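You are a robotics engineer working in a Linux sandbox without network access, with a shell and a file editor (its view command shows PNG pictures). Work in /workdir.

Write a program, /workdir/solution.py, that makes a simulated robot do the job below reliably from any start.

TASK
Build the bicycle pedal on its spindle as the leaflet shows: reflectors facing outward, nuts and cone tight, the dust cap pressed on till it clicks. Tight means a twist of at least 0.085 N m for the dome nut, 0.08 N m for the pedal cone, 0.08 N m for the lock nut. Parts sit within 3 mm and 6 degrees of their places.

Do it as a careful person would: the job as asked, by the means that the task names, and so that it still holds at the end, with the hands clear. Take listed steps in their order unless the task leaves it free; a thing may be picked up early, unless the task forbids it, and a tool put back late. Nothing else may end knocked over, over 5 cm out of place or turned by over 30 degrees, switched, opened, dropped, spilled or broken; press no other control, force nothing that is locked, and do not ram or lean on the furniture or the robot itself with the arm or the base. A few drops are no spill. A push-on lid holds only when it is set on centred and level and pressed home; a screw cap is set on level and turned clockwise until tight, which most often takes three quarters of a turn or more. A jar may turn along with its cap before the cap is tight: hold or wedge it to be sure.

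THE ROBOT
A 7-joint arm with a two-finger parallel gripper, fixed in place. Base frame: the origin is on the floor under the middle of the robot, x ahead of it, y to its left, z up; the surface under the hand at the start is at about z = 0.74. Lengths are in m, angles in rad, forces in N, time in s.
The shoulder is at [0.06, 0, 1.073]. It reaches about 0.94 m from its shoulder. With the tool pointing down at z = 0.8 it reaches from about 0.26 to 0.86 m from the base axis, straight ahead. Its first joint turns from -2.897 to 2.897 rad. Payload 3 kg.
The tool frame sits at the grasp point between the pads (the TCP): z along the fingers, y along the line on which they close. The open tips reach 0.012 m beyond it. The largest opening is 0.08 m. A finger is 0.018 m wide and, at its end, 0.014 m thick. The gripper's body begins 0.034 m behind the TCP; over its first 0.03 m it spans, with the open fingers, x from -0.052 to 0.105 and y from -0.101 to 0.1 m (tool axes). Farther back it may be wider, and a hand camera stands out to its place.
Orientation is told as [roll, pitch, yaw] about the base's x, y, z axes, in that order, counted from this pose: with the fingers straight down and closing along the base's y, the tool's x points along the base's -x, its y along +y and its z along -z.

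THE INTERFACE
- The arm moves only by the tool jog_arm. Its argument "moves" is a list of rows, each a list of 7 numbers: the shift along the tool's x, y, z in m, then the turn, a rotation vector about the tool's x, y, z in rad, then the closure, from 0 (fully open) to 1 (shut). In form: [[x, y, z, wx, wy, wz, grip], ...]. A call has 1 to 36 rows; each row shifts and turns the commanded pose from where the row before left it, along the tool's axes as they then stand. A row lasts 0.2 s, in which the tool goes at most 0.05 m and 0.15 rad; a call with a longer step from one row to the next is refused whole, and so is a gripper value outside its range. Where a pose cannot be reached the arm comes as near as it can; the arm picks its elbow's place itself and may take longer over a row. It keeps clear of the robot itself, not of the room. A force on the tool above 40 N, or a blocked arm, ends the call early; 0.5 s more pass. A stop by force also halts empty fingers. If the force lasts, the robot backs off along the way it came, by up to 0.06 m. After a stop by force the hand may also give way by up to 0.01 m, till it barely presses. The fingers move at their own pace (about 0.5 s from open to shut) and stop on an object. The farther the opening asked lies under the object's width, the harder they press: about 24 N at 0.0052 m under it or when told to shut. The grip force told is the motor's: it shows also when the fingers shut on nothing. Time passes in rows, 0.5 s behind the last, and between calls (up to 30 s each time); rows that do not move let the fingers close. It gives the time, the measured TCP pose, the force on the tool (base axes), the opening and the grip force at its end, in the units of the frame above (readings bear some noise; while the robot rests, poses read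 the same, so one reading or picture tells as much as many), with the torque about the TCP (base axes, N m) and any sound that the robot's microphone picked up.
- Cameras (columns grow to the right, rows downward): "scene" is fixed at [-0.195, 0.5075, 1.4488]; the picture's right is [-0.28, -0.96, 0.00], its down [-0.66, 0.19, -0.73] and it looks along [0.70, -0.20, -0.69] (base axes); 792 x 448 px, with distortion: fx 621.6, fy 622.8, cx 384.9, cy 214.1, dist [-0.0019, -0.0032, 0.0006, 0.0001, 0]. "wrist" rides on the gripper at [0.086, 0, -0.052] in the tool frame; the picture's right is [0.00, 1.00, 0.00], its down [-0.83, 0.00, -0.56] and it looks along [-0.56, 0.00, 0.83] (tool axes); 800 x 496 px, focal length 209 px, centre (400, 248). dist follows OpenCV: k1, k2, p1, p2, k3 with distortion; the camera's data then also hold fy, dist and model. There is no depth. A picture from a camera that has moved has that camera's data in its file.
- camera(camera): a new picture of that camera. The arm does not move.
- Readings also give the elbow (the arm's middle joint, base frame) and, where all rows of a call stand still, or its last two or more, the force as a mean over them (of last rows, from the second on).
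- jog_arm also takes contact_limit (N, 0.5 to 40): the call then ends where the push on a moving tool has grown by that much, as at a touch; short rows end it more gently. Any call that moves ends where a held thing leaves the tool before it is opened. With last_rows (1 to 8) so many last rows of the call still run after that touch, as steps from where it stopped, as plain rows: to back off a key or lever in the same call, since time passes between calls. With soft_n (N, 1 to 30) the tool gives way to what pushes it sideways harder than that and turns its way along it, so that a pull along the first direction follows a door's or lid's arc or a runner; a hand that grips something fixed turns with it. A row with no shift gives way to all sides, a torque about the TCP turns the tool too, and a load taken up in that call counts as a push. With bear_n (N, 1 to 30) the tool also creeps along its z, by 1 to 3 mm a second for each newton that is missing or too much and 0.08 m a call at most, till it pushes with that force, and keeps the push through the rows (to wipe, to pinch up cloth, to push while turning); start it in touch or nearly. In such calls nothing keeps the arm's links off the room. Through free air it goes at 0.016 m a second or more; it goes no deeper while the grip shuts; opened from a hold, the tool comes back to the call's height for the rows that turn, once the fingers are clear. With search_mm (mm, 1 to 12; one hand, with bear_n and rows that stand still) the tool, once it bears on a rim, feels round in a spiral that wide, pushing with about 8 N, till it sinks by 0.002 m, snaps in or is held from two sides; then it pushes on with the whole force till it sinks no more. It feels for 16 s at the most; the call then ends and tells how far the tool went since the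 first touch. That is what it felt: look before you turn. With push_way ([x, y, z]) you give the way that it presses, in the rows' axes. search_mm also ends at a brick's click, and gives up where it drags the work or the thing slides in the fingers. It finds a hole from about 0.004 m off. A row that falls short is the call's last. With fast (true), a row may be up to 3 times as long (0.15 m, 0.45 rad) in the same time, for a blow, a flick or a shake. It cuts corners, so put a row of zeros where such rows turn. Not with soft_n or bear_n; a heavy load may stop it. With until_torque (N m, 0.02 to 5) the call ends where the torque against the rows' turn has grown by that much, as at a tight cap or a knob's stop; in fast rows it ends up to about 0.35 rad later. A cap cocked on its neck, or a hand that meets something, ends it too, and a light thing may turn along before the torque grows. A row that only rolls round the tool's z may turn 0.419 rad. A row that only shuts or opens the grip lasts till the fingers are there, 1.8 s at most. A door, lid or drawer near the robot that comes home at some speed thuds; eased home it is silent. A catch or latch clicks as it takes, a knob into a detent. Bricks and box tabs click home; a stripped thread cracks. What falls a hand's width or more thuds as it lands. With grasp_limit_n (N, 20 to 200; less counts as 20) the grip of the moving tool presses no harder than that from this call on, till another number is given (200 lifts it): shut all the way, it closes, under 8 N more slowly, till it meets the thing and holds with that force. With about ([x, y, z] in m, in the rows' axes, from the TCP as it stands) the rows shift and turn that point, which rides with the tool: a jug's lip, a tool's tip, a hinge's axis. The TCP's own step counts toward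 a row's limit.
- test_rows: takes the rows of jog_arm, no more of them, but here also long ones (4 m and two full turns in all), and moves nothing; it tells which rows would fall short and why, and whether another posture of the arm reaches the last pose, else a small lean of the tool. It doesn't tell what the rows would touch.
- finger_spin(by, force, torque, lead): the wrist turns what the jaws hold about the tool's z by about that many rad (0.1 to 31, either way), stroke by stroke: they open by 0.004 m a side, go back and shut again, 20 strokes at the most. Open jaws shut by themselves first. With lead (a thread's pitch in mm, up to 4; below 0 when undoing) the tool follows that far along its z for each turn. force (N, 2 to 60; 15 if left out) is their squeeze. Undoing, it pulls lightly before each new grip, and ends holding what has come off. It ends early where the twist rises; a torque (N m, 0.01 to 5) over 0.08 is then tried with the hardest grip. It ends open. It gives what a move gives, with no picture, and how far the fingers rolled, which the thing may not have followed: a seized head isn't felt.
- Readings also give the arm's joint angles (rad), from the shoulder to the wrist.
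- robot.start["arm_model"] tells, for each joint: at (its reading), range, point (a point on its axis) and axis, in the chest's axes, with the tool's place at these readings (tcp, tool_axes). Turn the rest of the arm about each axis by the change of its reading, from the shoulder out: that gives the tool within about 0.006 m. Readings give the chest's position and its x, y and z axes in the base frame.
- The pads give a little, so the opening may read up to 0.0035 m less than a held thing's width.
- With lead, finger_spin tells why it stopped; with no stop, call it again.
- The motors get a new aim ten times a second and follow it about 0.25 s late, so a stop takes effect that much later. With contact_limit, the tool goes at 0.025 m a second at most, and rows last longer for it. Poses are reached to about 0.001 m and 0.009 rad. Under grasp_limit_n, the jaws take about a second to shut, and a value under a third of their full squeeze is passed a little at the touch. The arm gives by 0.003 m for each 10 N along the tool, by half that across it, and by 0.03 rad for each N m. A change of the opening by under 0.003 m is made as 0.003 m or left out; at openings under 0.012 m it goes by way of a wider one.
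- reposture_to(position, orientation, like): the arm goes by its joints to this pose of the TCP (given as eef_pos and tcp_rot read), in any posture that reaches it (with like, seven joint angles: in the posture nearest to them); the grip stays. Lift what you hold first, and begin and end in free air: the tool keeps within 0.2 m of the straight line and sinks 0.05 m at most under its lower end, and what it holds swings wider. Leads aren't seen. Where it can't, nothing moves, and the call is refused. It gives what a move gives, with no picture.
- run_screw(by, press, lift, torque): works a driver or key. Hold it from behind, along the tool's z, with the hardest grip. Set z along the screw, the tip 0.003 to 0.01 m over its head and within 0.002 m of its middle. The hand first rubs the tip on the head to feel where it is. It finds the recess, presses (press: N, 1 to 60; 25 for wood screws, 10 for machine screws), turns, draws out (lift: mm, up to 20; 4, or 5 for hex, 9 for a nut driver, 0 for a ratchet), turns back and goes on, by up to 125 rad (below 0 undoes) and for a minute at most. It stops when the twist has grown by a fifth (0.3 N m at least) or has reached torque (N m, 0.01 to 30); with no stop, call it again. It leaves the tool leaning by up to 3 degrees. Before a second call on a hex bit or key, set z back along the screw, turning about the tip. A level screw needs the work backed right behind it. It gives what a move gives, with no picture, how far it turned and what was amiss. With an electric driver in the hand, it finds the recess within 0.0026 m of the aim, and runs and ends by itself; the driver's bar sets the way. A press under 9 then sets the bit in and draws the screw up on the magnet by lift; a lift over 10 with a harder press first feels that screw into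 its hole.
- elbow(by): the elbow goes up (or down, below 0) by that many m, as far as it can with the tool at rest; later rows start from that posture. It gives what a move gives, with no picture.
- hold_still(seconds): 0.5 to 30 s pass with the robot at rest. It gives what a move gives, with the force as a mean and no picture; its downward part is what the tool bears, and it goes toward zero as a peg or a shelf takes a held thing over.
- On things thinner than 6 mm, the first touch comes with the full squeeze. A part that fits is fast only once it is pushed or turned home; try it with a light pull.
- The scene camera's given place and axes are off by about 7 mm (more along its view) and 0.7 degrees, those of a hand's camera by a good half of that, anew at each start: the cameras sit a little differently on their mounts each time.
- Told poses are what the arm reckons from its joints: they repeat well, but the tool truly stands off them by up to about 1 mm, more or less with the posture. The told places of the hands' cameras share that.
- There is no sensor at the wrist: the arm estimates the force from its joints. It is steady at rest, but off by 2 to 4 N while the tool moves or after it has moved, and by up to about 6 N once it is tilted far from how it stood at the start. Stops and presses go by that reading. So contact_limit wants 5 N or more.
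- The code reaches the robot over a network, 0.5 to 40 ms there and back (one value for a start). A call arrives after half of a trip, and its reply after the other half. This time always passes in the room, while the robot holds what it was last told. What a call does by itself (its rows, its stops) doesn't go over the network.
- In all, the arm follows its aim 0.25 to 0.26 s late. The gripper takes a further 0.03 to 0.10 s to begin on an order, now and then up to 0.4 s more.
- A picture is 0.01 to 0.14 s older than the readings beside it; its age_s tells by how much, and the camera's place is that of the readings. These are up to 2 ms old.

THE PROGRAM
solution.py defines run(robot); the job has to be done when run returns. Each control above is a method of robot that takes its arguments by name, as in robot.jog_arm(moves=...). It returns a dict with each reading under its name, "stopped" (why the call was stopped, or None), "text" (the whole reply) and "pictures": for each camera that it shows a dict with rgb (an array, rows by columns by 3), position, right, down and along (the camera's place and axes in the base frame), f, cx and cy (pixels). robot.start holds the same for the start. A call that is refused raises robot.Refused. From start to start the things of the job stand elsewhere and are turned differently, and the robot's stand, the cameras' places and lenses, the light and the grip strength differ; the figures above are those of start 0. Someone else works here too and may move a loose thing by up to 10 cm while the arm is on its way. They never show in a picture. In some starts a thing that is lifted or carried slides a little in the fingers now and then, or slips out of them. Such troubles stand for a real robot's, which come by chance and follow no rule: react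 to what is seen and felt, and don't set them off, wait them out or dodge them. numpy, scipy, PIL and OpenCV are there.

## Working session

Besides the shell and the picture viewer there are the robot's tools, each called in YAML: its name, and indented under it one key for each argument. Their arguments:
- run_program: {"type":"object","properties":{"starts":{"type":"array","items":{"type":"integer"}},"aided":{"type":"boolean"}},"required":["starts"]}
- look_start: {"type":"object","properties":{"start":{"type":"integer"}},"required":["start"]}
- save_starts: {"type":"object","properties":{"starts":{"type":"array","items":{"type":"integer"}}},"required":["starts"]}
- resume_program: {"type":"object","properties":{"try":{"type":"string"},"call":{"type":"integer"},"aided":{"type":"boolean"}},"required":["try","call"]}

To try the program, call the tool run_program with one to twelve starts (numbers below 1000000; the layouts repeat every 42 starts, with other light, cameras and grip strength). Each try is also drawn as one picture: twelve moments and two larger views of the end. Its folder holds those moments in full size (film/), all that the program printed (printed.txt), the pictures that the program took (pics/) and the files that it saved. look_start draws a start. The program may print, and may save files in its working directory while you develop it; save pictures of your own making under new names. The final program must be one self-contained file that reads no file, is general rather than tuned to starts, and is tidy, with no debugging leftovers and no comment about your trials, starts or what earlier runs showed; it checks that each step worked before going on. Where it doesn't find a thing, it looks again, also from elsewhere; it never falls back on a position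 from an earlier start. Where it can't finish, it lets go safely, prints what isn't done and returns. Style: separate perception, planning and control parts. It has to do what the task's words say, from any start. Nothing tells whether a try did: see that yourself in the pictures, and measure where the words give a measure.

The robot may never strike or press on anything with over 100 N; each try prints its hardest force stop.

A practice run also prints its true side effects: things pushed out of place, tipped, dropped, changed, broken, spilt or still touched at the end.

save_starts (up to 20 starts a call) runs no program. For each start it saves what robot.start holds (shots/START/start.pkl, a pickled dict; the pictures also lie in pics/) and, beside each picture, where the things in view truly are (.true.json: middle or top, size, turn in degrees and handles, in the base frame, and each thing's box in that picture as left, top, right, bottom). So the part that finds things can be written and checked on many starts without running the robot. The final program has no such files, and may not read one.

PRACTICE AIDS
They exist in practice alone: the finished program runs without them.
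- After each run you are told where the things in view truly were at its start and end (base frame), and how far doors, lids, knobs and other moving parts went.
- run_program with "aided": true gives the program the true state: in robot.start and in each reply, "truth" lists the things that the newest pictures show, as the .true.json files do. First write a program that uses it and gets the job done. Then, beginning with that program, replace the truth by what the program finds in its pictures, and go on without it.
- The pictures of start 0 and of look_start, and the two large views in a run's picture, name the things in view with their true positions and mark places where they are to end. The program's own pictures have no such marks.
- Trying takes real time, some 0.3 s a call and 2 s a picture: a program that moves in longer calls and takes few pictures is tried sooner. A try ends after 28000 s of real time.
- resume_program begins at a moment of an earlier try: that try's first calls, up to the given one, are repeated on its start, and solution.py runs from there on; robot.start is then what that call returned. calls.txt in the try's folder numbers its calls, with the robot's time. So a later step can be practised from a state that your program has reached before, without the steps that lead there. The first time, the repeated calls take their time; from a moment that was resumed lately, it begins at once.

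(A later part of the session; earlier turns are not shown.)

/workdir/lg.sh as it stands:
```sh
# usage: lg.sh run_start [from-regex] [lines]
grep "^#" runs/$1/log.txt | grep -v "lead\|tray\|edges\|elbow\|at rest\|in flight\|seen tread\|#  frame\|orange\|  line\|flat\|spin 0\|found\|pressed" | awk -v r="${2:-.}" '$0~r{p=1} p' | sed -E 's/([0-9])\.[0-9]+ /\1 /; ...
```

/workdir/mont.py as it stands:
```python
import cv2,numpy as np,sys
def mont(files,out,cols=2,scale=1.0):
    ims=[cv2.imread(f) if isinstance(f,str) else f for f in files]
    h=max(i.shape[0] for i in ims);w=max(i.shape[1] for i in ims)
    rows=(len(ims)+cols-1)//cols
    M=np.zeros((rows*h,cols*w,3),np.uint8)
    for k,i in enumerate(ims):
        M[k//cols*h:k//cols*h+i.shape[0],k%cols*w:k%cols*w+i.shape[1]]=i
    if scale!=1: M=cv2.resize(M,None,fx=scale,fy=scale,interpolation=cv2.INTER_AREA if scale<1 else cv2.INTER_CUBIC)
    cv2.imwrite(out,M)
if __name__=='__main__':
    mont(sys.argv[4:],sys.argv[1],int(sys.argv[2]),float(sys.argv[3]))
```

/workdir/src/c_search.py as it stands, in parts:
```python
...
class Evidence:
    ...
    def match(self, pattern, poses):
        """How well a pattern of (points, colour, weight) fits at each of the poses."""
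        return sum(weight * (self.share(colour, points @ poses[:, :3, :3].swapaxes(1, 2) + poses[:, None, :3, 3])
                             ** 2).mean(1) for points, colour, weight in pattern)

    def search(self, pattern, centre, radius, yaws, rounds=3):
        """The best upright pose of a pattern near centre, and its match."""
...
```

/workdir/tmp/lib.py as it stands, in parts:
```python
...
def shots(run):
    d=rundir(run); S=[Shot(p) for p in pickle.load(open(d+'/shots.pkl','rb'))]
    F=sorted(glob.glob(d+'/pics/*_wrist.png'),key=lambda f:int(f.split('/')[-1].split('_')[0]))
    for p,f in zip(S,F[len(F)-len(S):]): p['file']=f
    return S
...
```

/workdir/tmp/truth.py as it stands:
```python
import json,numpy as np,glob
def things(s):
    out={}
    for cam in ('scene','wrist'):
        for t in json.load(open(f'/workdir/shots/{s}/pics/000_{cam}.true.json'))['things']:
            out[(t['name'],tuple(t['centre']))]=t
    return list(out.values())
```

```bash
cd /workdir; cat > tmp/a6.py <<'E'
import glob,re,sys
for d in sorted(glob.glob('/workdir/runs/03[1345]_*'))+sorted(glob.glob('/workdir/runs/029_*')):
    L=open(d+'/log.txt').read().split('\n'); lifts=0; out=[]; t=0
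    for n,l in enumerate(L):
        m=re.search(r' t(\d+) \[',l)
        if m: t=int(m[1])
        m=re.match(r'#  took (.*?) gap (\S+) lean (\S+)',l)
        if m: lifts+=1; took=(m[1],m[2],m[3],t,n)
        if 'SETBACK the part has left' in l and 'INJECTED' not in L[n-1]:
            out.append('%s(g%s l%s +%ds #%d%s)'%(*took[:3],t-took[3],lifts,' thud' if any('thud' in x for x in L[took[4]:n]) else ''))
    if out: print(d.split('/')[-1],lifts,' '.join(out))
    else: print(d.split('/')[-1][:3]+':'+d.split('start')[-1],end=' ')
E
python tmp/a6.py; echo; n=$(grep -n "took dome nut gap 12.*lean 5 twist 61" runs/035_start37/log.txt | cut -d: -f1); tail -n +$n runs/035_start37/log.txt | head -12 | cut -c1-170
```

```text
031:10 031_start11 7 dome nut(g12.5 l10 +4s #2 thud) tread(g22.4 l-0 +3s #7 thud)
031:16 031:2 031:23 031:27 031_start36 8 reflector(g16.1 l-10 +2s #8)
031:37 031:5 031:8 033:19 033:20 033:21 033:22 033_start24 4 frame(g23.0 l-0 +1s #4)
033_start25 17 ball race(g17.0 l0 +4s #13 thud)
033_start26 7 dome nut(g13.2 l0 +7s #1 thud)
033_start28 20 dome nut(g13.2 l10 +2s #3) dome nut(g12.5 l0 +3s #14 thud)
034:20 034:21 034:24 034_start26 25 reflector(g14.9 l-48 +10s #11 thud)
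034_start29 29 cone(g17.9 l-0 +2s #23) lock nut(g13.7 l0 +5s #25 thud) lock nut(g15.2 l13 +5s #26 thud)
034_start30 20 reflector(g14.6 l-45 +9s #14 thud) reflector(g14.8 l-45 +5s #16 thud)
034:31 034_start32 19 reflector(g14.8 l-47 +6s #13) reflector(g14.8 l-46 +4s #15 thud)
035_start11 40 reflector(g15.3 l41 +4s #14) reflector(g15.1 l0 +3s #29 thud)
035:21 035_start24 28 lock nut(g13.4 l0 +6s #1 thud) end plate(g30.1 l-0 +2s #18)
035_start30 3 tread(g23.0 l5 +5s #1 thud) dust cap(g28.8 l5 +3s #2)
035_start32 26 tread(g23.0 l15 +4s #5 thud)
035_start33 6 dome nut(g12.5 l10 +7s #2)
035:36 035_start37 9 tread(g22.4 l0 +4s #2) dome nut(g12.8 l5 +3s #4 thud) frame(g23.2 l0 +4s #9 thud)
029:0 029:1 029:12 029:27 029:3 029:4 029:5 029:6 029_start7 11 tread(g25.9 l-0 +5s #1 thud)
029_start9 14 reflector(g15.1 l0 +21s #5)

#  took dome nut gap 12.8 lean 5 twist 61 hold (-0.68 0.03 -13.97 yaw -134.8 tilt 5.1 0.3)
104 r265 jog_arm {'moves': 3} t183 [273.2 766.5 778.2] [0.003, -0.087, 2.354] F[-1.5, -0.6, 0.9] M[-0.04, -0.16, -0.1] g12.8/27 q0.20
105 r266 test_rows {'moves': 5} every row is in reach
106 r268 jog_arm {'moves': 18} t185 [281.7 746.1 926.2] [0.002, -0.09, 2.302] F[0.6, -0.8, 1.3] M[-0.04, -0.01, -0.05] g0.0/19 q0.18 {'heard': 'thud', 'stopped in row 5':
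# SETBACK the part has left the fingers [281. 746. 927.]
107 r268 jog_arm {'moves': 1} t186 [282.  746.  925.8] [0.0, -0.09, 2.302] F[0.9, -0.8, 1.7] M[0.09, 0.12, 0.09] g10.0/0 q0.18
108 r269 jog_arm {'moves': 3} t188 [281.9 745.9 945.9] [0.002, -0.09, 2.302] F[-0.4, 0.1, 0.5] M[-0.09, -0.06, -0.18] g10.0/0 q0.19
109 r269 test_rows {'moves': 4} every row is in reach
110 r270 jog_arm {'moves': 12} t190 [281.4 746.3 869.9] [-0.002, 0.005, 1.28] F[0.2, -0.1, 0.3] M[-0.03, -0.04, -0.05] g10.0/0 q0.01
111 camera wrist shot 29
112 r271 test_rows {'moves': 5} every row is in reach
113 r273 jog_arm {'moves': 15} t194 [281.1 746.9 869.4] [0.002, 0.002, 2.883] F[-0.5, -0.2, 1.2] M[-0.02, -0.12, -0.12] g10.0/0 q0.28
```

```bash
cd /workdir; cat > tmp/tr.py <<'E'
exec(open('/workdir/tmp/lib.py').read())
# tr.py run name [first last]: truth track of a thing
S=shots(sys.argv[1]); last=None; a,b=(int(sys.argv[3]),int(sys.argv[4])) if len(sys.argv)>3 else (0,9999)
seen={}
for i,p in enumerate(S):
    for t in p['truth'] or []:
        if sys.argv[2] in t['name'] and a<=i<=b:
            key=tuple(np.round(np.array(t['centre'])*1000).astype(int).tolist())
            if not any(norm(np.array(key)-k)<2.5 and abs(t['tilt']-tt)<3 for k,tt in seen.items()):
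                seen[key]=t['tilt']; print(i,'t%.0f'%p['read']['time'],p['tag'][-7:],key,'tilt',t['tilt'],'yaw',t['yaw'],end=' | ')
print()
E
python tmp/tr.py 035_start30 cap; sh lg.sh 035_start30 "SIGHTING dust cap .  6. 705. 740.. .-6" 26 | tail -24; python tmp/tr.py 035_start37 frame
```

```text
0 t4 3 (51, 800, 757) tilt 0 yaw 140.0 | 19 t122 68 (-36, 810, 755) tilt 90 yaw 78.0 | 27 t173 gripped (-31, 811, 756) tilt 94 yaw 75.0 | 28 t180 98 (305, 432, 815) tilt 94 yaw 88.0 | 29 t196 110 (295, 448, 847) tilt 94 yaw 177.0 | 30 t204 114 (329, 428, 865) tilt 95 yaw 58.0 | 31 t207 117 (324, 447, 866) tilt 95 yaw 149.0 | 32 t211 120 (305, 441, 865) tilt 95 yaw -122.0 | 33 t227 123 (443, 555, 866) tilt 95 yaw 55.0 | 34 t230 126 (440, 574, 865) tilt 95 yaw 146.0 | 35 t234 129 (420, 570, 865) tilt 95 yaw -125.0 | 36 t248 131 (404, 537, 1061) tilt 95 yaw 69.0 | 37 t250 133 (159, 625, 1061) tilt 95 yaw 69.0 | 38 t254 136 (316, 840, 844) tilt 94 yaw 72.0 | 39 t259 139 (303, 847, 914) tilt 121 yaw 157.0 | 40 t264 142 (288, 847, 843) tilt 94 yaw -109.0 | 41 t278 145 (331, 291, 864) tilt 95 yaw 47.0 | 42 t281 148 (330, 311, 865) tilt 95 yaw 139.0 | 43 t285 151 (310, 310, 865) tilt 95 yaw -133.0 | 44 t293 154 (284, 589, 853) tilt 94 yaw 69.0 | 45 t298 157 (268, 589, 852) tilt 129 yaw 151.0 | 46 t303 160 (258, 598, 853) tilt 95 yaw -112.0 | 47 t314 163 (205, 504, 865) tilt 95 yaw 91.0 | 48 t316 166 (24, 634, 867) tilt 95 yaw 110.0 | 49 t318 169 (143, 785, 866) tilt 97 yaw 100.0 | 50 t322 172 (505, 544, 865) tilt 94 yaw 67.0 | 51 t326 176 (386, 372, 866) tilt 95 yaw 66.0 | 52 t328 179 (442, 298, 866) tilt 95 yaw 38.0 | 53 t332 182 (443, 319, 866) tilt 94 yaw 130.0 | 54 t335 185 (424, 320, 866) tilt 94 yaw -142.0 | 55 t344 189 (5, 874, 893) tilt 94 yaw 93.0 | 56 t349 192 (-10, 885, 902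) tilt 129 yaw 175.0 | 57 t354 195 (-23, 872, 893) tilt 94 yaw -88.0 | 58 t363 198 (370, 390, 864) tilt 95 yaw -174.0 | 59 t365 201 (489, 563, 864) tilt 95 yaw -172.0 | 60 t369 204 (119, 792, 866) tilt 101 yaw -141.0 | 61 t372 207 (0, 636, 867) tilt 95 yaw -130.0 | 62 t374 210 (184, 513, 865) tilt 95 yaw -149.0 | 63 t379 213 (20, 706, 866) tilt 94 yaw 93.0 | 64 t382 216 (6, 719, 866) tilt 95 yaw -176.0 | 65 t386 219 (-7, 704, 867) tilt 95 yaw -87.0 | 69 t417 232 (446, 557, 865) tilt 95 yaw 55.0 | 70 t421 235 (443, 576, 864) tilt 95 yaw 147.0 | 71 t424 238 (423, 572, 865) tilt 95 yaw -125.0 | 74 t442 245 (315, 837, 843) tilt 94 yaw 72.0 | 75 t447 248 (302, 844, 913) tilt 120 yaw 157.0 | 80 t482 263 (280, 589, 854) tilt 94 yaw 69.0 | 82 t491 269 (254, 598, 853) tilt 94 yaw -112.0 | 88 t517 289 (423, 281, 866) tilt 95 yaw 38.0 | 89 t521 292 (424, 301, 866) tilt 95 yaw 129.0 | 90 t524 295 (405, 302, 866) tilt 94 yaw -142.0 | 92 t538 302 (-10, 882, 902) tilt 129 yaw 175.0 | 93 t543 305 (-23, 869, 893) tilt 94 yaw -88.0 | 112 t646 362 (288, 844, 844) tilt 94 yaw -108.0 | 124 t715 400 (420, 277, 866) tilt 94 yaw 38.0 | 125 t719 403 (422, 297, 865) tilt 94 yaw 130.0 | 126 t722 406 (403, 299, 866) tilt 94 yaw -142.0 | 141 t805 453 (443, 558, 865) tilt 94 yaw 56.0 | 142 t809 456 (440, 577, 865) tilt 94 yaw 147.0 | 143 t812 459 (421, 574, 865) tilt 94 yaw -125.0 | 149 t854 475 (334, 287, 866) tilt 94 yaw 47.0 | 150 t858 478 (333, 308, 866) tilt 94 yaw 139.0 | 151 t861 481 (314, 306, 866) tilt 94 yaw -133.0 | 174 t975 554 (85, 554, 866) tilt 94 yaw 88.0 | 175 t978 557 (71, 567, 866) tilt 94 yaw 179.0 | 176 t982 560 (57, 554, 866) tilt 94 yaw -92.0 | 177 t993 566 (214, 695, 845) tilt 94 yaw 122.0 | 178 t994 568 (214, 695, 776) tilt 94 yaw 123.0 | 179 t1011 577 (203, 691, 846) tilt 93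 yaw -88.0 | 180 t1020 582 (201, 689, 776) tilt 93 yaw -87.0 | 181 t1040 591 (210, 696, 846) tilt 93 yaw 104.0 | 184 t1068 608 (214, 694, 849) tilt 80 yaw 95.0 | 185 t1084 614 (204, 693, 849) tilt 80 yaw -85.0 | 186 t1085 616 (204, 693, 778) tilt 80 yaw -88.0 | 187 t1106 626 (212, 690, 857) tilt 65 yaw 127.0 | 188 t1113 630 (219, 686, 786) tilt 64 yaw 130.0 | 189 t1124 637 (223, 677, 760) tilt 91 yaw 134.0 | 
SIGHTING dust cap [432. 566. 740.] (291 637 783 yaw -156.7 tilt 31.7 43.1) 0.24
SIGHTING dust cap [321. 909. 740.] (272 827 755 yaw -9.6 tilt 56.6 -8.6) 0.26
SIGHTING dust cap [324. 297. 740.] False 0.00
SIGHTING dust cap [285. 645. 740.] (192 529 744 yaw 136.6 tilt 53.0 -20.4) 0.14
SIGHTING dust cap [414. 291. 740.] (445 315 713 yaw 113.5 tilt 29.2 33.3) 0.41
SIGHTING dust cap [-18. 978. 740.] (-54 968 755 yaw -4.1 tilt 44.8 -19.2) 0.36
SIGHTING dust cap [  6. 705. 740.] (83 541 770 yaw -139.5 tilt -40.1 40.9) 0.62
SIGHTING dust cap [ 71. 554. 740.] False 0.00
confirm lock nut (208 691 740 yaw 49.4 tilt -0.0 0.0) moved 0.5 0.74
confirm lock nut (208 691 739 yaw 48.2 tilt -0.0 0.0) moved 0.3 0.62
SETBACK the hand does not come down to the part [209. 691. 766.]
confirm lock nut (206 689 739 yaw 48.6 tilt -0.0 0.0) moved 2.7 0.76
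confirm lock nut (206 689 739 yaw 47.5 tilt -0.0 0.0) moved 0.1 0.62
SETBACK the hand does not come down to the part [206. 689. 764.]
confirm lock nut (209 690 739 yaw 46.6 tilt -0.0 0.0) moved 3.4 0.77
confirm lock nut (209 690 739 yaw 46.9 tilt -0.0 0.0) moved 0.1 0.73
confirm lock nut (209 690 739 yaw 47.3 tilt -0.0 0.0) moved 0.1 0.67
SETBACK the hand does not come down to the part [210. 690. 763.]
confirm lock nut (207 689 739 yaw 46.9 tilt -0.0 0.0) moved 2.3 0.74
confirm lock nut (207 689 739 yaw 44.1 tilt -0.0 0.0) moved 0.7 0.63
confirm lock nut (208 690 739 yaw 46.5 tilt -0.0 0.0) moved 0.3 0.63
SETBACK the hand does not come down to the part [208. 694. 762.]
confirm lock nut (213 688 739 yaw 48.3 tilt -0.0 0.0) moved 5.3 0.75
confirm lock nut (213 688 739 yaw 46.9 tilt -0.0 0.0) moved 0.3 0.59
0 t4 3 (33, 713, 782) tilt 0 yaw -168.0 | 52 t328 214 (30, 713, 782) tilt 0 yaw -168.0 | 64 t400 252 (126, 468, 14) tilt 92 yaw 35.0 | 
```

```bash
cd /workdir; sh lg.sh 035_start33 "STEP tread" 28; python tmp/tr.py 035_start33 tread
```

```text
STEP tread
confirm tread (100 502 739 yaw 116.6 tilt 0.0 0.0) moved 0.6 0.78
confirm tread (100 502 739 yaw 116.6 tilt 0.0 0.0) moved 0.2 0.75
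took tread gap 22 lean 0 twist 31 hold (0 0.10 -69 yaw -0.1 tilt -0.2 -0.1)
INJECTED tread 5 [159. 598. 992.]
SETBACK the part has left the fingers [159. 598. 992.]
SIGHTING tread [159. 598. 740.] (112 712 764 yaw -118.4 tilt -26.8 16.4) 0.96
SIGHTING tread [ 96. 721. 740.] (81 666 755 yaw 152.8 tilt 26.0 50.7) 0.96
SIGHTING tread [179. 378. 740.] False 0.00
confirm tread (81 666 755 yaw 152.8 tilt 26.0 50.7) moved 0.0 0.00
SETBACK the tread is not where it was [107. 718. 850.]
SIGHTING tread [ 82. 666. 740.] (104 718 774 yaw -118.0 tilt 2.4 -5.6) 0.88
SIGHTING tread [332. 330. 740.] False 0.00
confirm tread (103 709 707 yaw 150.9 tilt 0.2 3.7) moved 68.1 0.25
SETBACK the tread is not where it was [106. 717. 850.]
SIGHTING tread [105. 719. 740.] (82 666 755 yaw 152.9 tilt 25.7 50.6) 0.97
SIGHTING tread [254. 630. 740.] (127 703 769 yaw -118.7 tilt -42.6 22.8) 1.05
confirm tread (128 701 768 yaw 145.5 tilt -43.8 21.6) moved 2.2 0.24
SETBACK the tread is not where it was [101. 716. 850.]
SIGHTING tread [127. 703. 740.] (110 727 751 yaw -28.0 tilt -26.9 -50.6) 1.06
SIGHTING tread [ 62. 711. 740.] (61 705 794 yaw -179.5 tilt 6.3 3.6) 0.70
SIGHTING tread [308. 303. 740.] False 0.00
confirm tread (110 727 751 yaw -28.0 tilt -26.9 -50.6) moved 0.0 0.00
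SETBACK the tread is not where it was [ 80. 671. 850.]
SIGHTING tread [110. 727. 740.] (81 665 751 yaw -13.6 tilt 24.1 52.0) 0.90
SIGHTING tread [ 89. 669. 740.] (107 722 718 yaw -56.2 tilt 3.8 -13.4) 0.73
SIGHTING tread [377. 336. 740.] False 0.00
confirm tread (81 665 751 yaw -13.6 tilt 24.1 52.0) moved 0.0 0.00
0 t4 3 (100, 505, 774) tilt 0 yaw 117.0 | 0 t4 3 (292, 746, 774) tilt 0 yaw 68.0 | 43 t253 129 (-62, 730, 834) tilt 0 yaw 159.0 | 44 t266 141 (-64, 731, 774) tilt 0 yaw 160.0 | 82 t486 276 (96, 696, 752) tilt 90 yaw -28.0 | 
```

```bash
cd /workdir && ls && wc -l src/*.py dev.py && cat lg.sh mk.sh
```

```text
body.py
dev.py
exp8.py
explib.py
geo.py
lg.sh
log.txt
mk.sh
mont.py
pics
runs
shots
solution.py
src
src_032
src_033
src_034
start0
sv.py
tmp
vw.py
   353 src/a_geometry.py
    95 src/a_kit.py
   180 src/b_fitting.py
   461 src/c_search.py
   367 src/d_planning.py
   172 src/e_arm.py
   398 src/f_workshop.py
   344 src/g_job.py
    44 dev.py
  2414 total
# usage: lg.sh run_start [from-regex] [lines]
grep "^#" runs/$1/log.txt | grep -v "lead\|tray\|edges\|elbow\|at rest\|in flight\|seen tread\|#  frame\|orange\|  line\|flat\|spin 0\|found\|pressed" | awk -v r="${2:-.}" '$0~r{p=1} p' | sed -E 's/([0-9])\.[0-9]+ /\1 /; s/([0-9])\.[0-9][0-9] /\1 /; s/([0-9])\.[0-9][0-9] yaw/\1 yaw/; s/^# *//' | cut -c1-110 | head -${3:-40}
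cat src/*.py dev.py > solution.py
```

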